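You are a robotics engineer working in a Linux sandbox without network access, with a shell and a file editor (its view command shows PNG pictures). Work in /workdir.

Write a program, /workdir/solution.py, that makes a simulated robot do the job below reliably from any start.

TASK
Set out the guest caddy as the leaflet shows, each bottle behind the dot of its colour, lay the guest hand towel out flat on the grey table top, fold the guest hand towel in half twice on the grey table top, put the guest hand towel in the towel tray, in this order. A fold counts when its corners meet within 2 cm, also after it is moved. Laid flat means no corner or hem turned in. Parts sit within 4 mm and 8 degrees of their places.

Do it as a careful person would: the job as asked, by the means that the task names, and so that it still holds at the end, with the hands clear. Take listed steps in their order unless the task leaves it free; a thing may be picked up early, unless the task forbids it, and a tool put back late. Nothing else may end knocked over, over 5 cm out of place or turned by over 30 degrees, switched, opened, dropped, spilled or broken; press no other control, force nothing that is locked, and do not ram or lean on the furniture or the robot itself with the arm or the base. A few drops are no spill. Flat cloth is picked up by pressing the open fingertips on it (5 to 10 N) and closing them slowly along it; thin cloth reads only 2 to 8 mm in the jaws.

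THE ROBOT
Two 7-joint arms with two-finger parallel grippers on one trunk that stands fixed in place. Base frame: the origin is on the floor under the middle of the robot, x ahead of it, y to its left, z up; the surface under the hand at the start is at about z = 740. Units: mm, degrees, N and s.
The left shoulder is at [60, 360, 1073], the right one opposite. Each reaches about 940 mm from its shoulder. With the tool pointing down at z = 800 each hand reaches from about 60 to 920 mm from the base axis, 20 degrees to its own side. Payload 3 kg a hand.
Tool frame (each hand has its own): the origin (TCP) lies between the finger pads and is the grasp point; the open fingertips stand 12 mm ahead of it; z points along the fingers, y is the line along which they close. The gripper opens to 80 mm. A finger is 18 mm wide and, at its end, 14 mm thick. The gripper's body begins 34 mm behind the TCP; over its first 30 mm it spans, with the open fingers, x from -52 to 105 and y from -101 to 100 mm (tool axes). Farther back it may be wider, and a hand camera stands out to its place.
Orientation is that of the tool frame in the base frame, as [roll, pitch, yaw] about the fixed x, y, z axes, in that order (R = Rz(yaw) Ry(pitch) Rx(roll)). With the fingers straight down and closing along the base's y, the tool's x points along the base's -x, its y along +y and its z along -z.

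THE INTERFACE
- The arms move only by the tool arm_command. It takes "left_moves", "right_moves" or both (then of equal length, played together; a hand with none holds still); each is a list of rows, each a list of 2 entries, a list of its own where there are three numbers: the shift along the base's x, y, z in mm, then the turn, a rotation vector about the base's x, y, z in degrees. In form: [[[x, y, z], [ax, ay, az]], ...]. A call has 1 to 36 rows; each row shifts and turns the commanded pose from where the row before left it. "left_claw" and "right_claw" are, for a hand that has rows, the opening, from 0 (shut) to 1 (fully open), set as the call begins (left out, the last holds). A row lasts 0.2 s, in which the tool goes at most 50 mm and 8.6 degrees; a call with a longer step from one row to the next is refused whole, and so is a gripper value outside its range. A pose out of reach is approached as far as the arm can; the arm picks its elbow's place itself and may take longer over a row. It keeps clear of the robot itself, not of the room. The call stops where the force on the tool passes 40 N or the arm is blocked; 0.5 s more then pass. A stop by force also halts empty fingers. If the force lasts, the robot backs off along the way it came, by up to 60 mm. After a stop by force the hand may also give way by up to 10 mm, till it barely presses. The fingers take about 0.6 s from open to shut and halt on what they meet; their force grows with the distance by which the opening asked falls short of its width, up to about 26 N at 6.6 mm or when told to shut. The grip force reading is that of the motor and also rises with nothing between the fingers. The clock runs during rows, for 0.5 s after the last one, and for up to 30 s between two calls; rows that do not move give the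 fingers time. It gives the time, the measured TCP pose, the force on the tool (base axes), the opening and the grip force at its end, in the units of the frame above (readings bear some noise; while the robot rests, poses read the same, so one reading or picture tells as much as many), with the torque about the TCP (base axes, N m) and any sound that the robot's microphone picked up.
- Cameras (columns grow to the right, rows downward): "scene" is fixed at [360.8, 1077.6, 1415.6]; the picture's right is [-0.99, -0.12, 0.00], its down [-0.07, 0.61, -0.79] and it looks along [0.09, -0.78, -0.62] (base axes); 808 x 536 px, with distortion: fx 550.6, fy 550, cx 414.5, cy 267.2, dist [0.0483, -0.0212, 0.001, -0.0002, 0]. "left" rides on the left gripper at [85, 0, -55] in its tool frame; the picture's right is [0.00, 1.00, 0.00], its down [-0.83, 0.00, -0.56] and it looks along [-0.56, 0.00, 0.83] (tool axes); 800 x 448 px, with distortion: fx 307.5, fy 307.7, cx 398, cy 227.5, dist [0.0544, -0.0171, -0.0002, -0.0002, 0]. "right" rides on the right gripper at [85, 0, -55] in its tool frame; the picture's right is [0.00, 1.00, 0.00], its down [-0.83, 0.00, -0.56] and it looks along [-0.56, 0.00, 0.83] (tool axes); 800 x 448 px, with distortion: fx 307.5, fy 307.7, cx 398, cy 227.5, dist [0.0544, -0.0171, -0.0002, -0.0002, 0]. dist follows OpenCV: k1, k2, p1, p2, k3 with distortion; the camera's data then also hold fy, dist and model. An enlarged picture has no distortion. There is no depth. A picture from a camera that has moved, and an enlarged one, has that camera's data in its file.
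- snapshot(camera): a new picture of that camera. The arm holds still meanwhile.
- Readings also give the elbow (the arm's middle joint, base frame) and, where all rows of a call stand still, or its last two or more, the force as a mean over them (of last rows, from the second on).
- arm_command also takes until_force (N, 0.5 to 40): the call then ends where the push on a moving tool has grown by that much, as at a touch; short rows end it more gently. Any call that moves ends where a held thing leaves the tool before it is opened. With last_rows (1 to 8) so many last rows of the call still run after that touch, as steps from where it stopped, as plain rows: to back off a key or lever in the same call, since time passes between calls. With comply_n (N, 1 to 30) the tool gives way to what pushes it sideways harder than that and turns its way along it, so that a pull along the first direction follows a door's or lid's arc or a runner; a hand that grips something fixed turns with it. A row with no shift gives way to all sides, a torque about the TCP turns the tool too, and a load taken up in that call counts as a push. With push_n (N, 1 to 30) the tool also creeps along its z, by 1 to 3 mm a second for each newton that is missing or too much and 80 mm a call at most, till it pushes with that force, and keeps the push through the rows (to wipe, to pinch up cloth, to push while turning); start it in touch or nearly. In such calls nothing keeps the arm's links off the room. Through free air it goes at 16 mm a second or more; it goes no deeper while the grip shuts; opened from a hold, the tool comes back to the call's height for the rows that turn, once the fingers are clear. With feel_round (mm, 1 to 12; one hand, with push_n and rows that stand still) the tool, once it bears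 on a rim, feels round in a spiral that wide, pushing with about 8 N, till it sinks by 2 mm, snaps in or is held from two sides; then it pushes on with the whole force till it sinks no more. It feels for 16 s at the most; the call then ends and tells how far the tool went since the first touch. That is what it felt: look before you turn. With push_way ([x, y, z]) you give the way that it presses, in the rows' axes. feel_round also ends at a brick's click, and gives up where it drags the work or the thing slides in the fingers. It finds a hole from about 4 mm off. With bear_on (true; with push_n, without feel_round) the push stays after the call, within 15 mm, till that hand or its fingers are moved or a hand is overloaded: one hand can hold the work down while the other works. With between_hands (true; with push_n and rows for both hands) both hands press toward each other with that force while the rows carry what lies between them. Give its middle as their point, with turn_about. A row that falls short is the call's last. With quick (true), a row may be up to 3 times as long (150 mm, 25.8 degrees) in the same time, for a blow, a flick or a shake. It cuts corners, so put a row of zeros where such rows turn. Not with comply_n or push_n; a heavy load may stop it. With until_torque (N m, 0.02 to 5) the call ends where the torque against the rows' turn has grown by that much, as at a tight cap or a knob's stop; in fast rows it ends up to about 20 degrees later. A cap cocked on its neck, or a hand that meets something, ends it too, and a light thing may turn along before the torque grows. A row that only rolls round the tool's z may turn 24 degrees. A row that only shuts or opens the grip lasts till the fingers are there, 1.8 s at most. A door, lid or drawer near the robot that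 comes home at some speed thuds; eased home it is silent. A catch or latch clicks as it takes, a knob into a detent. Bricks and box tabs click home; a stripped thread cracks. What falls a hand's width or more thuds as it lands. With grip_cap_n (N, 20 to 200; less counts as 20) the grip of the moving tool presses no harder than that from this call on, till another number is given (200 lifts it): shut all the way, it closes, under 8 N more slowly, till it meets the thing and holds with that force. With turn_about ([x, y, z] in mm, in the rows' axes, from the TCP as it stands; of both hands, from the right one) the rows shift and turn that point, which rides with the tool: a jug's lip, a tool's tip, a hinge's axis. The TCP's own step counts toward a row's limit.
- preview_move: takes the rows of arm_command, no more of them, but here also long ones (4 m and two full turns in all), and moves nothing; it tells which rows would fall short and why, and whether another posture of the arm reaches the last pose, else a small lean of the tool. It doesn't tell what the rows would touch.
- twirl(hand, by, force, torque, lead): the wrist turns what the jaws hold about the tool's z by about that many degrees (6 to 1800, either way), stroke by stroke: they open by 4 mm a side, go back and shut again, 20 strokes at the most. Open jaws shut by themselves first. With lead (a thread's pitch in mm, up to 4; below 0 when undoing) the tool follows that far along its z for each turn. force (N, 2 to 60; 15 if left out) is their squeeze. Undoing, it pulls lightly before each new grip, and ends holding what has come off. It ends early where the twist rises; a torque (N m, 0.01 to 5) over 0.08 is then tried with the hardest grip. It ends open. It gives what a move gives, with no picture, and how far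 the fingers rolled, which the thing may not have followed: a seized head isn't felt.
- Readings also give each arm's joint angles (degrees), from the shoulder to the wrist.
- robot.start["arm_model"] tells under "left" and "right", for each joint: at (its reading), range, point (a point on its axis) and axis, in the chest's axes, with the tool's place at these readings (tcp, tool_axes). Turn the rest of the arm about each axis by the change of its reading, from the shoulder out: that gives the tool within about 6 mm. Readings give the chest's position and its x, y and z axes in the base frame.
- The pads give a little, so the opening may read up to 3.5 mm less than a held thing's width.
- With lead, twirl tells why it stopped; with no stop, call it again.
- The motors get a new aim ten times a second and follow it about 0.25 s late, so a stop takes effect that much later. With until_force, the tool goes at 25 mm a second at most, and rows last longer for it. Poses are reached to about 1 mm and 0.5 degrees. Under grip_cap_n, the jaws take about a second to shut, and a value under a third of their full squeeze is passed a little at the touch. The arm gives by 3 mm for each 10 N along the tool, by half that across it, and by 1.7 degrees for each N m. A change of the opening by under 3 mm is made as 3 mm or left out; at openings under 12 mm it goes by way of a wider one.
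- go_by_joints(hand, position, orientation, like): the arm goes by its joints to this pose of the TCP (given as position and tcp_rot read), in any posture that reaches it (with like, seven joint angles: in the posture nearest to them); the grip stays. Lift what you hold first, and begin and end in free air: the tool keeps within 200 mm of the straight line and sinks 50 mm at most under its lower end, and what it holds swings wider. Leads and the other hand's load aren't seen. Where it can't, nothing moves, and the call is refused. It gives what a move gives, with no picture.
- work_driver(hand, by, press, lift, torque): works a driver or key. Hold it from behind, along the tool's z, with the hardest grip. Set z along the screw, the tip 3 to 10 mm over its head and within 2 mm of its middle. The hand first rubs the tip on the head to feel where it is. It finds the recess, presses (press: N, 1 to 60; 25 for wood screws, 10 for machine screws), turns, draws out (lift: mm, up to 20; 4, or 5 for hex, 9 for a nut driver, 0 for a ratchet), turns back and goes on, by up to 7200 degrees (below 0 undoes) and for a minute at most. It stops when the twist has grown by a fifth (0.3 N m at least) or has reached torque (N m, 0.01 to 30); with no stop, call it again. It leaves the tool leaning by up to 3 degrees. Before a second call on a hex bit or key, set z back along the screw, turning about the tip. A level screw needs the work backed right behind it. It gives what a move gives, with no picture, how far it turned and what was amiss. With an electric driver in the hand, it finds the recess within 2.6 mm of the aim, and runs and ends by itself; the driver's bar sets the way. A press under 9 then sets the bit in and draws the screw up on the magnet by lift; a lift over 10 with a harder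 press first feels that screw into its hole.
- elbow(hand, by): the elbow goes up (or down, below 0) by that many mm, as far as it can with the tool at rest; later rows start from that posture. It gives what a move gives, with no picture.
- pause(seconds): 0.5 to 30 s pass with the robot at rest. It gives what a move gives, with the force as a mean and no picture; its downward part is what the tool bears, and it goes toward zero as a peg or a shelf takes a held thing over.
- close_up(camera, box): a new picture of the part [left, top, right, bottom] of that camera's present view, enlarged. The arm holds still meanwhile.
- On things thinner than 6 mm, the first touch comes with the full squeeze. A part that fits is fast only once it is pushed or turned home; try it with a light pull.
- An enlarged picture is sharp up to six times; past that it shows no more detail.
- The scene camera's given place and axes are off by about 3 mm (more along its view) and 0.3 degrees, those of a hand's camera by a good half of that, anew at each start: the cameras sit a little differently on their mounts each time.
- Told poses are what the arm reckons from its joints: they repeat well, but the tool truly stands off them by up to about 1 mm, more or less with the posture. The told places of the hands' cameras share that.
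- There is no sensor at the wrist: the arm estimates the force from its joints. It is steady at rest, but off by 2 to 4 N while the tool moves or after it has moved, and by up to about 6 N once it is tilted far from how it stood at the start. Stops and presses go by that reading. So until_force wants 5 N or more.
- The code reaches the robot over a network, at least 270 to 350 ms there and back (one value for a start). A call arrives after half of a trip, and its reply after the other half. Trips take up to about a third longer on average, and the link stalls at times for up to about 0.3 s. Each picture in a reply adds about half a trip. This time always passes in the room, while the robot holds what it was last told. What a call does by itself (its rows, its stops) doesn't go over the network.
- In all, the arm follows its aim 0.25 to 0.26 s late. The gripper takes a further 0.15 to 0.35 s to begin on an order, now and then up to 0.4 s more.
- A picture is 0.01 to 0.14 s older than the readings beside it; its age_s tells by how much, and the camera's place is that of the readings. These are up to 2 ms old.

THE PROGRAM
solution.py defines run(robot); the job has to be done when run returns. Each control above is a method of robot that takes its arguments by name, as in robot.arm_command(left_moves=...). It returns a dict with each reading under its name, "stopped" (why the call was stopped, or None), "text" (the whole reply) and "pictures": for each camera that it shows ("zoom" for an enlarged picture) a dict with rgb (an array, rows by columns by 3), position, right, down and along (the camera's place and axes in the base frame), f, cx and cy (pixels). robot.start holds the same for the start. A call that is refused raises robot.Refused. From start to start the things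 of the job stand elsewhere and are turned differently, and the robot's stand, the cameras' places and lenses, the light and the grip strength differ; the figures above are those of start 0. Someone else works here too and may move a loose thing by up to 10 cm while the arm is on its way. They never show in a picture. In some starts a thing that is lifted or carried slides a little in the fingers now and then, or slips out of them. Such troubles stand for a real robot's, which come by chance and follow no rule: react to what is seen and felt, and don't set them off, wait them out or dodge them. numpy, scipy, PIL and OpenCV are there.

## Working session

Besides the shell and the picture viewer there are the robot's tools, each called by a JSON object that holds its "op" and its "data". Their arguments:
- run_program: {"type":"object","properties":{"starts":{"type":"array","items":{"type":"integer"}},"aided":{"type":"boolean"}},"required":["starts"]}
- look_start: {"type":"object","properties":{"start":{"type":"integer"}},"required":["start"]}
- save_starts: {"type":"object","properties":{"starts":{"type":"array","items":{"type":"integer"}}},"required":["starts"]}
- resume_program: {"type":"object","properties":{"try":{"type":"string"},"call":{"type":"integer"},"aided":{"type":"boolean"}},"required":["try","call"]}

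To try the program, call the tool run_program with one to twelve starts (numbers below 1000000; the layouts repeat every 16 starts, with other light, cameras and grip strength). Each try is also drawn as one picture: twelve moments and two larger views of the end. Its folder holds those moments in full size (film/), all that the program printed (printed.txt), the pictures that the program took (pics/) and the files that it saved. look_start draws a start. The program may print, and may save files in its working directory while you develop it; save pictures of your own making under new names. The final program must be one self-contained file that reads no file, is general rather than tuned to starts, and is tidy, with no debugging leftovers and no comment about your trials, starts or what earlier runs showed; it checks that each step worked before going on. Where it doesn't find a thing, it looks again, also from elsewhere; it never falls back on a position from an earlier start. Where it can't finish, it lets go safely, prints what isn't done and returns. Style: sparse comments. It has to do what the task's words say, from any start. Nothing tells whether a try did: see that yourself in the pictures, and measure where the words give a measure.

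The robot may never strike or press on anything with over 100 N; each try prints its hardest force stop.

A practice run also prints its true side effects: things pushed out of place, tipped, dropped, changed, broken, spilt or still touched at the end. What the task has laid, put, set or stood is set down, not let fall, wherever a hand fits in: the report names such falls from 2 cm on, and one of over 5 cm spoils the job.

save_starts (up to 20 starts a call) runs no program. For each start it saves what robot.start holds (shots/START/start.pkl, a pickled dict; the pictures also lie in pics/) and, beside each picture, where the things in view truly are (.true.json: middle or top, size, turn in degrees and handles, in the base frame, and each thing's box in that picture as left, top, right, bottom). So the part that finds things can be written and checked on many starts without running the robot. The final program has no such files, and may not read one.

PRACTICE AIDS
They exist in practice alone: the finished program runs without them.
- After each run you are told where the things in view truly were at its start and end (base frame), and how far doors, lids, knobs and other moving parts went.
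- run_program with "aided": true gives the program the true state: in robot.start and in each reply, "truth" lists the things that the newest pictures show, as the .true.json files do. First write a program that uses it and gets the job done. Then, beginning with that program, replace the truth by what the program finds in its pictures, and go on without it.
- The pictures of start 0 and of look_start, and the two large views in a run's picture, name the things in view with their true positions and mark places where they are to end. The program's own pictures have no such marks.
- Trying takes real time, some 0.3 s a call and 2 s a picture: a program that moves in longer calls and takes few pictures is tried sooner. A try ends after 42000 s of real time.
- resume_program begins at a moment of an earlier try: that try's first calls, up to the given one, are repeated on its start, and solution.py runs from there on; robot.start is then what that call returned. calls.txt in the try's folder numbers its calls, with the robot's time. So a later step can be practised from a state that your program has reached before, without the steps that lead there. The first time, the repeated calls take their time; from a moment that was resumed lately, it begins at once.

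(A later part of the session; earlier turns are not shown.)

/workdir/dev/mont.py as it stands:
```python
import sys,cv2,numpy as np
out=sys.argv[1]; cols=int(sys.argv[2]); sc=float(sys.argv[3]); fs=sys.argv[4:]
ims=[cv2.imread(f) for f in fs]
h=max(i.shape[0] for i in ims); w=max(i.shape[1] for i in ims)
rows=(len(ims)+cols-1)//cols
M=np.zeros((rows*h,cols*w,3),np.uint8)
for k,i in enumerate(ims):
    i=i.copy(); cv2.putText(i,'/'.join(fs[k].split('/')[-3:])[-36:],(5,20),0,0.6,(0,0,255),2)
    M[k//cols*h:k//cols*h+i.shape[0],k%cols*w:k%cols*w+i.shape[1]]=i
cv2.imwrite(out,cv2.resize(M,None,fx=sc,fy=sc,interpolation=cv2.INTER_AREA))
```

{"op": "run_program", "data": {"starts": [9,25,41,57,73,89,105,121,137,153,169,185], "aided": true}}

```text
start 9: the program ran to its end; ended at 66 s after 24 calls; force stops 0; side effects: none; picture: runs/013_start9/film.png
truly, at the start (base frame, mm): guest shampoo bottle middle [537.0, -326.0, 786.0], turned -88.0 degrees; guest conditioner bottle middle [518.0, -406.0, 786.0], turned -104.0 degrees; guest lotion bottle middle [649.0, -196.0, 786.0], turned -76.0 degrees; guest beaker middle [404.0, -519.0, 783.0], turned -141.0 degrees; guest soap dish middle [461.0, -320.0, 748.0], turned -79.0 degrees; guest soap middle [451.0, -432.0, 751.0], turned -84.0 degrees; guest toothbrush middle [380.0, -380.0, 761.0], turned -10.0 degrees; guest hand towel middle [541.0, -4.0, 762.0], its own corners [[577.0, -67.0, 743.0], [646.0, 13.0, 743.0], [619.0, 90.0, 743.0], [368.0, 39.0, 750.0]], 31% lying open; grey table top top [688.0, 0.0, 740.0], turned -90.0 degrees; towel tray top [629.0, 373.0, 746.0], turned -69.0 degrees; guest caddy middle [642.0, -360.0, 757.0], turned -90.0 degrees; toothbrush rest middle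 [386.0, -357.0, 749.0], turned -100.0 degrees; towel tray middle [629.0, 373.0, 757.0], turned -69.0 degrees; caddy leaflet middle [885.0, -298.0, 873.0], turned -94.0 degrees
truly, at the end (base frame, mm): guest shampoo bottle middle [537.0, -326.0, 786.0], turned -88.0 degrees; guest conditioner bottle middle [518.0, -406.0, 786.0], turned -104.0 degrees; guest lotion bottle middle [649.0, -196.0, 786.0], turned -76.0 degrees; guest beaker middle [404.0, -519.0, 783.0], turned -141.0 degrees; guest soap dish middle [461.0, -320.0, 748.0], turned -79.0 degrees; guest soap middle [451.0, -432.0, 751.0], turned -84.0 degrees; guest toothbrush middle [380.0, -380.0, 761.0], turned -10.0 degrees; guest hand towel middle [642.0, 11.0, 746.0], its own corners [[505.0, -153.0, 745.0], [431.0, 135.0, 743.0], [844.0, 139.0, 746.0], [803.0, -142.0, 743.0]], 82% lying open; grey table top top [688.0, 0.0, 740.0], turned -90.0 degrees; towel tray top [629.0, 373.0, 746.0], turned -69.0 degrees; toothbrush rest middle [386.0, -357.0, 749.0], turned -100.0 degrees; guest caddy middle [642.0, -360.0, 757.0], turned -90.0 degrees

start 25: the program ran to its end; ended at 66 s after 24 calls; force stops 0; side effects: none; picture: runs/013_start25/film.png
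truly, at the start (base frame, mm): guest shampoo bottle middle [537.0, -326.0, 786.0], turned -88.0 degrees; guest conditioner bottle middle [518.0, -406.0, 786.0], turned -104.0 degrees; guest lotion bottle middle [649.0, -196.0, 786.0], turned -76.0 degrees; guest beaker middle [404.0, -519.0, 783.0], turned -141.0 degrees; guest soap dish middle [461.0, -320.0, 748.0], turned -79.0 degrees; guest soap middle [451.0, -432.0, 751.0], turned -84.0 degrees; guest toothbrush middle [380.0, -380.0, 761.0], turned -10.0 degrees; guest hand towel middle [541.0, -4.0, 762.0], its own corners [[577.0, -67.0, 743.0], [646.0, 13.0, 743.0], [619.0, 90.0, 743.0], [368.0, 39.0, 750.0]], 31% lying open; grey table top top [688.0, 0.0, 740.0], turned -90.0 degrees; towel tray top [629.0, 373.0, 746.0], turned -69.0 degrees; toothbrush rest middle [386.0, -357.0, 749.0], turned -100.0 degrees; guest caddy middle [642.0, -360.0, 757.0], turned -90.0 degrees; towel tray middle [629.0, 373.0, 757.0], turned -69.0 degrees
truly, at the end (base frame, mm): guest shampoo bottle middle [537.0, -326.0, 786.0], turned -88.0 degrees; guest conditioner bottle middle [518.0, -406.0, 786.0], turned -104.0 degrees; guest lotion bottle middle [649.0, -196.0, 786.0], turned -76.0 degrees; guest beaker middle [404.0, -519.0, 783.0], turned -141.0 degrees; guest soap dish middle [461.0, -320.0, 748.0], turned -79.0 degrees; guest soap middle [451.0, -432.0, 751.0], turned -84.0 degrees; guest toothbrush middle [380.0, -380.0, 761.0], turned -10.0 degrees; guest hand towel middle [632.0, -4.0, 745.0], its own corners [[472.0, -185.0, 745.0], [411.0, 105.0, 743.0], [818.0, 148.0, 747.0], [739.0, -124.0, 773.0]], 87% lying open; grey table top top [688.0, 0.0, 740.0], turned -90.0 degrees; towel tray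 top [629.0, 373.0, 746.0], turned -69.0 degrees; toothbrush rest middle [386.0, -357.0, 749.0], turned -100.0 degrees; guest caddy middle [642.0, -360.0, 757.0], turned -90.0 degrees

start 41: the program ran to its end; ended at 124 s after 50 calls; force stops 0; side effects: none; picture: runs/013_start41/film.png
truly, at the start (base frame, mm): guest shampoo bottle middle [537.0, -326.0, 786.0], turned -88.0 degrees; guest conditioner bottle middle [518.0, -406.0, 786.0], turned -104.0 degrees; guest lotion bottle middle [649.0, -196.0, 786.0], turned -76.0 degrees; guest beaker middle [404.0, -519.0, 783.0], turned -141.0 degrees; guest soap dish middle [461.0, -320.0, 748.0], turned -79.0 degrees; guest soap middle [451.0, -432.0, 751.0], turned -84.0 degrees; guest toothbrush middle [380.0, -380.0, 761.0], turned -10.0 degrees; guest hand towel middle [541.0, -4.0, 762.0], its own corners [[577.0, -67.0, 743.0], [646.0, 13.0, 743.0], [619.0, 90.0, 743.0], [368.0, 39.0, 750.0]], 31% lying open; grey table top top [688.0, 0.0, 740.0], turned -90.0 degrees; towel tray top [629.0, 373.0, 746.0], turned -69.0 degrees; toothbrush rest middle [386.0, -357.0, 749.0], turned -100.0 degrees; guest caddy middle [642.0, -360.0, 757.0], turned -90.0 degrees; towel tray middle [629.0, 373.0, 757.0], turned -69.0 degrees
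truly, at the end (base frame, mm): guest shampoo bottle middle [537.0, -326.0, 786.0], turned -88.0 degrees; guest conditioner bottle middle [518.0, -406.0, 786.0], turned -104.0 degrees; guest lotion bottle middle [649.0, -196.0, 786.0], turned -76.0 degrees; guest beaker middle [404.0, -519.0, 783.0], turned -141.0 degrees; guest soap dish middle [461.0, -320.0, 748.0], turned -79.0 degrees; guest soap middle [451.0, -432.0, 751.0], turned -84.0 degrees; guest toothbrush middle [380.0, -380.0, 761.0], turned -10.0 degrees; guest hand towel middle [547.0, 37.0, 746.0], its own corners [[653.0, -97.0, 744.0], [650.0, 188.0, 747.0], [657.0, 157.0, 743.0], [631.0, -122.0, 746.0]], 52% lying open; grey table top top [688.0, 0.0, 740.0], turned -90.0 degrees; towel tray top [629.0, 373.0, 746.0], turned -69.0 degrees; towel tray middle [629.0, 373.0, 757.0], turned -69.0 degrees; guest caddy middle [642.0, -360.0, 757.0], turned -90.0 degrees; toothbrush rest middle [386.0, -357.0, 749.0], turned -100.0 degrees; caddy leaflet middle [911.0, -303.0, 873.0], turned -99.0 degrees

start 57: the program ran to its end; ended at 78 s after 28 calls; force stops 0; side effects: wj towel is still touched; picture: runs/013_start57/film.png
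truly, at the start (base frame, mm): guest shampoo bottle middle [537.0, -326.0, 786.0], turned -88.0 degrees; guest conditioner bottle middle [518.0, -406.0, 786.0], turned -104.0 degrees; guest lotion bottle middle [649.0, -196.0, 786.0], turned -76.0 degrees; guest beaker middle [404.0, -519.0, 783.0], turned -141.0 degrees; guest soap dish middle [461.0, -320.0, 748.0], turned -79.0 degrees; guest soap middle [451.0, -432.0, 751.0], turned -84.0 degrees; guest toothbrush middle [380.0, -381.0, 761.0], turned -10.0 degrees; guest hand towel middle [541.0, -5.0, 762.0], its own corners [[577.0, -67.0, 743.0], [646.0, 13.0, 743.0], [619.0, 90.0, 743.0], [368.0, 38.0, 750.0]], 31% lying open; grey table top top [688.0, 0.0, 740.0], turned -90.0 degrees; towel tray top [629.0, 373.0, 746.0], turned -69.0 degrees; guest caddy middle [642.0, -360.0, 757.0], turned -90.0 degrees; toothbrush rest middle [385.0, -357.0, 749.0], turned -100.0 degrees; towel tray middle [629.0, 373.0, 757.0], turned -69.0 degrees; caddy leaflet middle [885.0, -298.0, 873.0], turned -94.0 degrees
truly, at the end (base frame, mm): guest shampoo bottle middle [537.0, -326.0, 786.0], turned -88.0 degrees; guest conditioner bottle middle [518.0, -406.0, 786.0], turned -104.0 degrees; guest lotion bottle middle [649.0, -196.0, 786.0], turned -76.0 degrees; guest beaker middle [404.0, -519.0, 783.0], turned -141.0 degrees; guest soap dish middle [461.0, -320.0, 748.0], turned -79.0 degrees; guest soap middle [451.0, -432.0, 751.0], turned -84.0 degrees; guest toothbrush middle [380.0, -381.0, 761.0], turned -10.0 degrees; guest hand towel middle [599.0, 23.0, 743.0], its own corners [[400.0, -130.0, 741.0], [406.0, 157.0, 741.0], [794.0, 179.0, 745.0], [810.0, -118.0, 749.0]], 98% lying open; grey table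 top top [688.0, 0.0, 740.0], turned -90.0 degrees; towel tray top [629.0, 373.0, 746.0], turned -69.0 degrees; toothbrush rest middle [385.0, -357.0, 749.0], turned -100.0 degrees; towel tray middle [629.0, 373.0, 757.0], turned -69.0 degrees; guest caddy middle [642.0, -360.0, 757.0], turned -90.0 degrees

start 73: the program ran to its end; ended at 196 s after 102 calls; force stops 2, the hardest at 55 N; side effects: none; picture: runs/013_start73/film.png
truly, at the start (base frame, mm): guest shampoo bottle middle [537.0, -326.0, 786.0], turned -88.0 degrees; guest conditioner bottle middle [518.0, -406.0, 786.0], turned -104.0 degrees; guest lotion bottle middle [649.0, -196.0, 786.0], turned -76.0 degrees; guest beaker middle [404.0, -519.0, 783.0], turned -141.0 degrees; guest soap dish middle [461.0, -320.0, 748.0], turned -79.0 degrees; guest soap middle [451.0, -432.0, 751.0], turned -84.0 degrees; guest toothbrush middle [380.0, -381.0, 761.0], turned -10.0 degrees; guest hand towel middle [541.0, -5.0, 762.0], its own corners [[577.0, -67.0, 743.0], [646.0, 13.0, 743.0], [619.0, 90.0, 743.0], [368.0, 38.0, 750.0]], 31% lying open; grey table top top [688.0, 0.0, 740.0], turned -90.0 degrees; towel tray top [629.0, 373.0, 746.0], turned -69.0 degrees; guest caddy middle [642.0, -360.0, 757.0], turned -90.0 degrees; toothbrush rest middle [385.0, -357.0, 749.0], turned -100.0 degrees; towel tray middle [629.0, 373.0, 757.0], turned -69.0 degrees; caddy leaflet middle [885.0, -298.0, 873.0], turned -94.0 degrees
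truly, at the end (base frame, mm): guest shampoo bottle middle [537.0, -326.0, 786.0], turned -88.0 degrees; guest conditioner bottle middle [518.0, -406.0, 786.0], turned -104.0 degrees; guest lotion bottle middle [709.0, -168.0, 755.0], turned 170.0 degrees; guest beaker middle [404.0, -519.0, 783.0], turned -141.0 degrees; guest soap dish middle [461.0, -320.0, 748.0], turned -79.0 degrees; guest soap middle [451.0, -432.0, 751.0], turned -84.0 degrees; guest toothbrush middle [380.0, -381.0, 761.0], turned -10.0 degrees; guest hand towel middle [643.0, 37.0, 746.0], its own corners [[760.0, -90.0, 747.0], [734.0, 196.0, 749.0], [736.0, 176.0, 745.0], [744.0, -107.0, 751.0]], 51% lying open; grey table top top [688.0, 0.0, 740.0], turned -90.0 degrees; towel tray top [629.0, 373.0, 746.0], turned -69.0 degrees; towel tray middle [629.0, 373.0, 757.0], turned -69.0 degrees; caddy leaflet middle [914.0, -305.0, 873.0], turned -100.0 degrees; guest caddy middle [642.0, -360.0, 757.0], turned -90.0 degrees

start 89: the program ran to its end; ended at 69 s after 24 calls; force stops 0; side effects: none; picture: runs/013_start89/film.png
truly, at the start (base frame, mm): guest shampoo bottle middle [537.0, -326.0, 786.0], turned -88.0 degrees; guest conditioner bottle middle [518.0, -406.0, 786.0], turned -104.0 degrees; guest lotion bottle middle [649.0, -196.0, 786.0], turned -76.0 degrees; guest beaker middle [404.0, -519.0, 783.0], turned -141.0 degrees; guest soap dish middle [461.0, -320.0, 748.0], turned -79.0 degrees; guest soap middle [451.0, -432.0, 751.0], turned -84.0 degrees; guest toothbrush middle [380.0, -380.0, 761.0], turned -10.0 degrees; guest hand towel middle [541.0, -4.0, 762.0], its own corners [[577.0, -67.0, 743.0], [646.0, 13.0, 743.0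], [619.0, 90.0, 743.0], [368.0, 39.0, 750.0]], 31% lying open; grey table top top [688.0, 0.0, 740.0], turned -90.0 degrees; towel tray top [629.0, 373.0, 746.0], turned -69.0 degrees; toothbrush rest middle [386.0, -357.0, 749.0], turned -100.0 degrees; guest caddy middle [642.0, -360.0, 757.0], turned -90.0 degrees; towel tray middle [629.0, 373.0, 757.0], turned -69.0 degrees
truly, at the end (base frame, mm): guest shampoo bottle middle [537.0, -326.0, 786.0], turned -88.0 degrees; guest conditioner bottle middle [518.0, -406.0, 786.0], turned -104.0 degrees; guest lotion bottle middle [649.0, -196.0, 786.0], turned -76.0 degrees; guest beaker middle [404.0, -519.0, 783.0], turned -141.0 degrees; guest soap dish middle [461.0, -320.0, 748.0], turned -79.0 degrees; guest soap middle [451.0, -432.0, 751.0], turned -84.0 degrees; guest toothbrush middle [380.0, -380.0, 761.0], turned -10.0 degrees; guest hand towel middle [616.0, 15.0, 744.0], its own corners [[486.0, -133.0, 743.0], [479.0, 157.0, 743.0], [812.0, 154.0, 758.0], [824.0, -117.0, 752.0]], 86% lying open; grey table top top [688.0, 0.0, 740.0], turned -90.0 degrees; towel tray top [629.0, 373.0, 746.0], turned -69.0 degrees; toothbrush rest middle [386.0, -357.0, 749.0], turned -100.0 degrees; guest caddy middle [642.0, -360.0, 757.0], turned -90.0 degrees

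start 105: the program ran to its end; ended at 97 s after 38 calls; force stops 0; side effects: none; picture: runs/013_start105/film.png
truly, at the start (base frame, mm): guest shampoo bottle middle [537.0, -326.0, 786.0], turned -88.0 degrees; guest conditioner bottle middle [518.0, -406.0, 786.0], turned -104.0 degrees; guest lotion bottle middle [649.0, -196.0, 786.0], turned -76.0 degrees; guest beaker middle [404.0, -519.0, 783.0], turned -141.0 degrees; guest soap dish middle [461.0, -320.0, 748.0], turned -79.0 degrees; guest soap middle [451.0, -432.0, 751.0], turned -84.0 degrees; guest toothbrush middle [380.0, -381.0, 761.0], turned -10.0 degrees; guest hand towel middle [541.0, -5.0, 762.0], its own corners [[577.0, -67.0, 743.0], [646.0, 13.0, 743.0], [619.0, 90.0, 743.0], [368.0, 38.0, 750.0]], 31% lying open; grey table top top [688.0, 0.0, 740.0], turned -90.0 degrees; towel tray top [629.0, 373.0, 746.0], turned -69.0 degrees; toothbrush rest middle [385.0, -357.0, 749.0], turned -100.0 degrees; guest caddy middle [642.0, -360.0, 757.0], turned -90.0 degrees; towel tray middle [629.0, 373.0, 757.0], turned -69.0 degrees
truly, at the end (base frame, mm): guest shampoo bottle middle [537.0, -326.0, 786.0], turned -88.0 degrees; guest conditioner bottle middle [518.0, -406.0, 786.0], turned -104.0 degrees; guest lotion bottle middle [649.0, -196.0, 786.0], turned -76.0 degrees; guest beaker middle [404.0, -519.0, 783.0], turned -141.0 degrees; guest soap dish middle [461.0, -320.0, 748.0], turned -79.0 degrees; guest soap middle [451.0, -432.0, 751.0], turned -84.0 degrees; guest toothbrush middle [380.0, -381.0, 761.0], turned -10.0 degrees; guest hand towel middle [599.0, 108.0, 750.0], its own corners [[474.0, 51.0, 749.0], [698.0, 225.0, 773.0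], [724.0, 236.0, 743.0], [728.0, -61.0, 743.0]], 55% lying open; grey table top top [688.0, 0.0, 740.0], turned -90.0 degrees; towel tray top [629.0, 373.0, 746.0], turned -69.0 degrees; toothbrush rest middle [385.0, -357.0, 749.0], turned -100.0 degrees; guest caddy middle [642.0, -360.0, 757.0], turned -90.0 degrees; towel tray middle [629.0, 373.0, 757.0], turned -69.0 degrees

start 121: the program ran to its end; ended at 80 s after 28 calls; force stops 0; side effects: wj towel is still touched; picture: runs/013_start121/film.png
truly, at the start (base frame, mm): guest shampoo bottle middle [537.0, -326.0, 786.0], turned -88.0 degrees; guest conditioner bottle middle [518.0, -406.0, 786.0], turned -104.0 degrees; guest lotion bottle middle [649.0, -196.0, 786.0], turned -76.0 degrees; guest beaker middle [404.0, -519.0, 783.0], turned -141.0 degrees; guest soap dish middle [461.0, -320.0, 748.0], turned -79.0 degrees; guest soap middle [451.0, -432.0, 751.0], turned -84.0 degrees; guest toothbrush middle [380.0, -381.0, 761.0], turned -10.0 degrees; guest hand towel middle [541.0, -5.0, 762.0], its own corners [[577.0, -67.0, 743.0], [646.0, 13.0, 743.0], [619.0, 90.0, 743.0], [368.0, 38.0, 750.0]], 31% lying open; grey table top top [688.0, 0.0, 740.0], turned -90.0 degrees; towel tray top [629.0, 373.0, 746.0], turned -69.0 degrees; toothbrush rest middle [385.0, -357.0, 749.0], turned -100.0 degrees; guest caddy middle [642.0, -360.0, 757.0], turned -90.0 degrees
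truly, at the end (base frame, mm): guest shampoo bottle middle [537.0, -326.0, 786.0], turned -88.0 degrees; guest conditioner bottle middle [518.0, -406.0, 786.0], turned -104.0 degrees; guest lotion bottle middle [649.0, -196.0, 786.0], turned -76.0 degrees; guest beaker middle [404.0, -519.0, 783.0], turned -141.0 degrees; guest soap dish middle [461.0, -320.0, 748.0], turned -79.0 degrees; guest soap middle [451.0, -432.0, 751.0], turned -84.0 degrees; guest toothbrush middle [380.0, -381.0, 761.0], turned -10.0 degrees; guest hand towel middle [648.0, -2.0, 744.0], its own corners [[495.0, -184.0, 741.0], [432.0, 104.0, 741.0], [824.0, 178.0, 743.0], [853.0, -116.0, 760.0]], 94% lying open; grey table top top [688.0, 0.0, 740.0], turned -90.0 degrees; towel tray top [629.0, 373.0, 746.0], turned -69.0 degrees; toothbrush rest middle [385.0, -357.0, 749.0], turned -100.0 degrees; guest caddy middle [642.0, -360.0, 757.0], turned -90.0 degrees; towel tray middle [629.0, 373.0, 757.0], turned -69.0 degrees; caddy leaflet middle [913.0, -305.0, 873.0], turned -100.0 degrees

start 137: the program ran to its end; ended at 66 s after 24 calls; force stops 1, the hardest at 40 N; side effects: none; picture: runs/013_start137/film.png
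truly, at the start (base frame, mm): guest shampoo bottle middle [537.0, -326.0, 786.0], turned -88.0 degrees; guest conditioner bottle middle [518.0, -406.0, 786.0], turned -104.0 degrees; guest lotion bottle middle [649.0, -196.0, 786.0], turned -76.0 degrees; guest beaker middle [404.0, -519.0, 783.0], turned -141.0 degrees; guest soap dish middle [461.0, -320.0, 748.0], turned -79.0 degrees; guest soap middle [451.0, -432.0, 751.0], turned -84.0 degrees; guest toothbrush middle [380.0, -380.0, 761.0], turned -10.0 degrees; guest hand towel middle [541.0, -4.0, 762.0], its own corners [[577.0, -67.0, 743.0], [646.0, 13.0, 743.0], [619.0, 90.0, 743.0], [368.0, 39.0, 750.0]], 31% lying open; grey table top top [688.0, 0.0, 740.0], turned -90.0 degrees; towel tray top [629.0, 373.0, 746.0], turned -69.0 degrees; toothbrush rest middle [386.0, -357.0, 749.0], turned -100.0 degrees; guest caddy middle [642.0, -360.0, 757.0], turned -90.0 degrees; towel tray middle [629.0, 373.0, 757.0], turned -69.0 degrees
truly, at the end (base frame, mm): guest shampoo bottle middle [537.0, -326.0, 786.0], turned -88.0 degrees; guest conditioner bottle middle [518.0, -406.0, 786.0], turned -104.0 degrees; guest lotion bottle middle [649.0, -196.0, 786.0], turned -76.0 degrees; guest beaker middle [404.0, -519.0, 783.0], turned -141.0 degrees; guest soap dish middle [461.0, -320.0, 748.0], turned -79.0 degrees; guest soap middle [451.0, -432.0, 751.0], turned -84.0 degrees; guest toothbrush middle [380.0, -380.0, 761.0], turned -10.0 degrees; guest hand towel middle [625.0, 8.0, 748.0], its own corners [[559.0, -79.0, 743.0], [425.0, 126.0, 743.0], [809.0, 155.0, 750.0], [825.0, -128.0, 745.0]], 74% lying open; grey table top top [688.0, 0.0, 740.0], turned -90.0 degrees; towel tray top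 [629.0, 373.0, 746.0], turned -69.0 degrees; toothbrush rest middle [386.0, -357.0, 749.0], turned -100.0 degrees; guest caddy middle [642.0, -360.0, 757.0], turned -90.0 degrees

start 153: the program ran to its end; ended at 66 s after 24 calls; force stops 0; side effects: none; picture: runs/013_start153/film.png
truly, at the start (base frame, mm): guest shampoo bottle middle [537.0, -326.0, 786.0], turned -88.0 degrees; guest conditioner bottle middle [518.0, -406.0, 786.0], turned -104.0 degrees; guest lotion bottle middle [649.0, -196.0, 786.0], turned -76.0 degrees; guest beaker middle [404.0, -519.0, 783.0], turned -141.0 degrees; guest soap dish middle [461.0, -320.0, 748.0], turned -79.0 degrees; guest soap middle [451.0, -432.0, 751.0], turned -84.0 degrees; guest toothbrush middle [380.0, -381.0, 761.0], turned -10.0 degrees; guest hand towel middle [541.0, -5.0, 762.0], its own corners [[577.0, -67.0, 743.0], [646.0, 13.0, 743.0], [619.0, 90.0, 743.0], [368.0, 38.0, 750.0]], 31% lying open; grey table top top [688.0, 0.0, 740.0], turned -90.0 degrees; towel tray top [629.0, 373.0, 746.0], turned -69.0 degrees; guest caddy middle [642.0, -360.0, 757.0], turned -90.0 degrees; toothbrush rest middle [385.0, -357.0, 749.0], turned -100.0 degrees; caddy leaflet middle [885.0, -298.0, 873.0], turned -94.0 degrees; towel tray middle [629.0, 373.0, 757.0], turned -69.0 degrees
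truly, at the end (base frame, mm): guest shampoo bottle middle [537.0, -326.0, 786.0], turned -88.0 degrees; guest conditioner bottle middle [518.0, -406.0, 786.0], turned -104.0 degrees; guest lotion bottle middle [649.0, -196.0, 786.0], turned -76.0 degrees; guest beaker middle [404.0, -519.0, 783.0], turned -141.0 degrees; guest soap dish middle [461.0, -320.0, 748.0], turned -79.0 degrees; guest soap middle [451.0, -432.0, 751.0], turned -84.0 degrees; guest toothbrush middle [380.0, -381.0, 761.0], turned -10.0 degrees; guest hand towel middle [662.0, 44.0, 748.0], its own corners [[467.0, -59.0, 745.0], [541.0, 218.0, 756.0], [766.0, 159.0, 754.0], [763.0, -123.0, 757.0]], 67% lying open; grey table top top [688.0, 0.0, 740.0], turned -90.0 degrees; towel tray top [629.0, 373.0, 746.0], turned -69.0 degrees; toothbrush rest middle [385.0, -357.0, 749.0], turned -100.0 degrees; guest caddy middle [642.0, -360.0, 757.0], turned -90.0 degrees

start 169: the program ran to its end; ended at 63 s after 24 calls; force stops 1, the hardest at 40 N; side effects: none; picture: runs/013_start169/film.png
truly, at the start (base frame, mm): guest shampoo bottle middle [537.0, -326.0, 786.0], turned -88.0 degrees; guest conditioner bottle middle [518.0, -406.0, 786.0], turned -104.0 degrees; guest lotion bottle middle [649.0, -196.0, 786.0], turned -76.0 degrees; guest beaker middle [404.0, -519.0, 783.0], turned -141.0 degrees; guest soap dish middle [461.0, -320.0, 748.0], turned -79.0 degrees; guest soap middle [451.0, -432.0, 751.0], turned -84.0 degrees; guest toothbrush middle [380.0, -381.0, 761.0], turned -10.0 degrees; guest hand towel middle [541.0, -5.0, 762.0], its own corners [[577.0, -67.0, 743.0], [646.0, 13.0, 743.0], [619.0, 90.0, 743.0], [368.0, 38.0,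 750.0]], 31% lying open; grey table top top [688.0, 0.0, 740.0], turned -90.0 degrees; towel tray top [629.0, 373.0, 746.0], turned -69.0 degrees; toothbrush rest middle [385.0, -357.0, 749.0], turned -100.0 degrees; guest caddy middle [642.0, -360.0, 757.0], turned -90.0 degrees; towel tray middle [629.0, 373.0, 757.0], turned -69.0 degrees
truly, at the end (base frame, mm): guest shampoo bottle middle [537.0, -326.0, 786.0], turned -88.0 degrees; guest conditioner bottle middle [518.0, -406.0, 786.0], turned -104.0 degrees; guest lotion bottle middle [649.0, -196.0, 786.0], turned -76.0 degrees; guest beaker middle [404.0, -519.0, 783.0], turned -141.0 degrees; guest soap dish middle [461.0, -320.0, 748.0], turned -79.0 degrees; guest soap middle [451.0, -432.0, 751.0], turned -84.0 degrees; guest toothbrush middle [380.0, -381.0, 761.0], turned -10.0 degrees; guest hand towel middle [660.0, 35.0, 749.0], its own corners [[467.0, -75.0, 747.0], [524.0, 213.0, 743.0], [776.0, 155.0, 759.0], [762.0, -127.0, 761.0]], 68% lying open; grey table top top [688.0, 0.0, 740.0], turned -90.0 degrees; towel tray top [629.0, 373.0, 746.0], turned -69.0 degrees; toothbrush rest middle [385.0, -357.0, 749.0], turned -100.0 degrees; guest caddy middle [642.0, -360.0, 757.0], turned -90.0 degrees

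start 185: the program ran to its end; ended at 76 s after 28 calls; force stops 1, the hardest at 40 N; side effects: wj towel is still touched; picture: runs/013_start185/film.png
truly, at the start (base frame, mm): guest shampoo bottle middle [537.0, -326.0, 786.0], turned -88.0 degrees; guest conditioner bottle middle [518.0, -406.0, 786.0], turned -104.0 degrees; guest lotion bottle middle [649.0, -196.0, 786.0], turned -76.0 degrees; guest beaker middle [404.0, -519.0, 783.0], turned -141.0 degrees; guest soap dish middle [461.0, -320.0, 748.0], turned -79.0 degrees; guest soap middle [451.0, -432.0, 751.0], turned -84.0 degrees; guest toothbrush middle [380.0, -381.0, 761.0], turned -10.0 degrees; guest hand towel middle [541.0, -5.0, 762.0], its own corners [[577.0, -67.0, 743.0], [646.0, 13.0, 743.0], [619.0, 90.0, 743.0], [368.0, 38.0, 750.0]], 31% lying open; grey table top top [688.0, 0.0, 740.0], turned -90.0 degrees; towel tray top [629.0, 373.0, 746.0], turned -69.0 degrees; toothbrush rest middle [385.0, -357.0, 749.0], turned -100.0 degrees; guest caddy middle [642.0, -360.0, 757.0], turned -90.0 degrees; towel tray middle [629.0, 373.0, 757.0], turned -69.0 degrees; caddy leaflet middle [885.0, -298.0, 873.0], turned -94.0 degrees
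truly, at the end (base frame, mm): guest shampoo bottle middle [537.0, -326.0, 786.0], turned -88.0 degrees; guest conditioner bottle middle [518.0, -406.0, 786.0], turned -104.0 degrees; guest lotion bottle middle [649.0, -196.0, 786.0], turned -76.0 degrees; guest beaker middle [404.0, -519.0, 783.0], turned -141.0 degrees; guest soap dish middle [461.0, -320.0, 748.0], turned -79.0 degrees; guest soap middle [451.0, -432.0, 751.0], turned -84.0 degrees; guest toothbrush middle [380.0, -381.0, 761.0], turned -10.0 degrees; guest hand towel middle [585.0, 18.0, 744.0], its own corners [[388.0, -132.0, 741.0], [398.0, 156.0, 741.0], [722.0, 169.0, 748.0], [740.0, -127.0, 756.0]], 89% lying open; grey table top top [688.0, 0.0, 740.0], turned -90.0 degrees; towel tray top [629.0, 373.0, 746.0], turned -69.0 degrees; toothbrush rest middle [385.0, -357.0, 749.0], turned -100.0 degrees; towel tray middle [629.0, 373.0, 757.0], turned -69.0 degrees; guest caddy middle [642.0, -360.0, 757.0], turned -90.0 degrees
```

```bash
cd /workdir; grep lag runs/013_start9/log.txt runs/013_start25/log.txt | cut -c1-110; for d in runs/013_*; do echo == $d; grep -E "laid|ERR|STOP|NOTE|UNRE|TWO" $d/log.txt | sed "s/'left'//; s/'right'//; s/stopped in //; s/; the comm.*//; s/(the read.*//; /laid/s/\[\[.*\]\],//; s/, \[[-0-9., ]*\])/)/g; s/out of reach, approached as far as the arm can//" | cut -c1-130; done; grep PRESS runs/013_start{57,121,185}/log.txt | tail -n 9 | cut -c1-200;  fs=""; for s in 9 25 57 89 121 137 153 169 185; do fs="$fs $(ls runs/013_start$s/pics/*_left.png | sed -n 3p)"; done; python dev/mont.py dev/a.png 3 0.6 $fs
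```

```text
runs/013_start9/log.txt:lag right 2.3 [529.6, -480.0, 1031.1, 0.1, -0.0, 0.0] F [-1.3, -0.5, 1.5] gap 80.1 0.1
runs/013_start9/log.txt:lag right 4.1 [529.0, -480.9, 1031.0, 0.0, 0.0, 0.0] F [-1.1, -0.5, 1.1] gap 80.1 0.1
runs/013_start9/log.txt:lag right 5.2 [529.0, -480.9, 1031.0, 0.0, 0.0, 0.0] F [-1.1, -0.5, 1.1] gap 80.1 0.1
runs/013_start25/log.txt:lag right 2.3 [495.3, -524.8, 1094.1, -0.1, -0.0, -0.0] F [1.0, -1.3, 0.1] gap 80.0 0
runs/013_start25/log.txt:lag right 4.1 [495.3, -524.7, 1094.1, -0.1, -0.0, -0.0] F [0.9, -1.2, 0.2] gap 80.0 0
runs/013_start25/log.txt:lag right 5.1 [495.3, -524.7, 1094.1, -0.1, -0.0, -0.0] F [0.9, -1.3, 0.1] gap 80.0 0
== runs/013_start105
laid 504 64.5 ( 0.98, 757.0)
  STOP 79.6 row 4 (right hand): the held thing left the tool
ERR1 30 14 left [-26.6  -9.3] right [-246.3 -128. ] moved 2.4310573998348195
== runs/013_start121
laid 534 65.2 ( 0.9, 767.0)
== runs/013_start137
  STOP 56.5 row 26 (right hand): the force on the tool passed its limit at 40 N 
laid 506 65.4 ( 0.74, 784.0)
== runs/013_start153
laid 555 65.2 ( 0.67, 775.0)
== runs/013_start169
  STOP 55.0 row 26 (right hand): the force on the tool passed its limit at 40 N 
laid 507 62.6 ( 0.68, 775.0)
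== runs/013_start185
  STOP 56.2 row 26 (right hand): the force on the tool passed its limit at 40 N 
laid 473 64.3 ( 0.92, 760.0)
== runs/013_start25
laid 547 65.5 ( 0.87, 773.0)
== runs/013_start41
laid 571 67.2 ( 0.98, 766.0)
ERR1 30 20 left [4. 1.] right [ 10.9 -10.1] moved 9.986305565365074
TWO left 52 24 3 24 6 4 1 gap 6.1 z 832.0 743.0
TWO right 52 10 3 24 6 11 -10 gap 6.8 z 837.0 835.0
== runs/013_start57
laid 517 63.1 ( 1.0, 751.0)
== runs/013_start73
  STOP 54.3 row 26 (right hand): the force on the tool passed its limit at 40 N 
laid 490 62.3 ( 0.93, 767.0)
ERR1 30 14 left [-2.6  4.2] right [ 2.7 -7.8] moved 4.61431632460313
  STOP 97.5 row 4 (right hand): the force on the tool passed its limit at 55 N 
TWO left 30 24 7 14 12 -3 4 gap 0.0 z 759.0 743.0
TWO right 30 24 0 14 12 3 -8 gap 0.0 z 747.0 743.0
TWO left 52 10 0 14 12 0 4 gap 8.1 z 826.0 809.0
TWO right 40 24 7 14 12 9 -8 gap 4.9 z 814.0 821.0
TWO left 30 24 0 24 6 4 5 gap 4.2 z 815.0 743.0
TWO right 30 24 3 24 6 10 -7 gap 4.8 z 827.0 753.0
TWO left 30 24 3 24 6 1 -2 gap 4.7 z 820.0 813.0
TWO right 52 24 7 24 6 14 -8 gap 7.3 z 820.0 825.0
TWO left 52 24 7 14 6 1 3 gap 10.4 z 820.0 813.0
TWO right 40 10 3 14 6 16 -11 gap 6.8 z 816.0 821.0
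TWO left 40 24 0 24 6 6 9 gap 3.2 z 845.0 747.0
TWO right 40 24 3 24 6 13 -11 gap 7.2 z 821.0 824.0
== runs/013_start89
laid 489 67.9 ( 0.86, 773.0)
== runs/013_start9
laid 516 65.0 ( 0.82, 776.0)
runs/013_start57/log.txt:  PRESS 17.4 [(755.5, [-0.4, -0.4, 6.2])] [(755.9, [-0.1, 0.2, 6.1])] -> [2.9] [22.1]
runs/013_start57/log.txt:  PRESS 40.3 [(756.4, [-0.1, 1.7, 3.3]), (752.5, [-2.0, -1.2, 4.2])] [(755.8, [1.0, 1.1, 6.1]), (752.6, [-2.2, -1.0, 6.7])] -> [4.6, 3.2] [21.9, 21.3]
runs/013_start57/log.txt:  PRESS 78.1 [(757.3, [0.3, 2.4, 2.4]), (755.8, [-0.5, 0.2, 5.1])] [(757.9, [2.0, 2.0, 5.6]), (756.1, [-0.6, -0.4, 6.8])] -> [2.6, 0.0] [20.2, 1.0]
runs/013_start121/log.txt:  PRESS 17.9 [(758.9, [0.7, 0.0, 2.2])] [(756.2, [2.0, -2.1, 6.2])] -> [3.0] [17.1]
runs/013_start121/log.txt:  PRESS 41.7 [(755.0, [-1.9, 1.8, 6.2]), (756.1, [-0.7, -0.8, 1.5])] [(755.1, [0.1, 1.0, 5.5]), (752.5, [-0.7, -1.5, 8.1])] -> [4.6, 4.4] [16.0, 17.1]
runs/013_start121/log.txt:  PRESS 80.2 [(755.6, [-2.5, 3.0, 7.6]), (756.3, [0.3, 0.1, 3.4])] [(755.6, [0.5, 0.7, 5.8]), (756.1, [0.9, 1.4, 6.0])] -> [0.0, 0.0] [16.9, 4.9]
runs/013_start185/log.txt:  PRESS 17.7 [(755.6, [-2.5, -2.1, 7.1])] [(756.1, [-0.9, -1.2, 5.6])] -> [2.8] [20.4]
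runs/013_start185/log.txt:  PRESS 42.7 [(757.3, [-0.6, -0.2, 2.8]), (755.5, [-1.5, -0.2, 6.2])] [(755.5, [-0.8, -0.1, 5.7]), (755.4, [-3.3, -1.7, 8.1])] -> [7.6, 3.9] [18.4, 20.6]
runs/013_start185/log.txt:  PRESS 76.3 [(756.6, [-1.1, 2.6, 4.5]), (755.7, [-1.4, -0.7, 4.9])] [(757.8, [0.9, 1.1, 5.0]), (755.9, [-1.2, -0.3, 6.0])] -> [3.7, 0.0] [20.4, 9.8]
```

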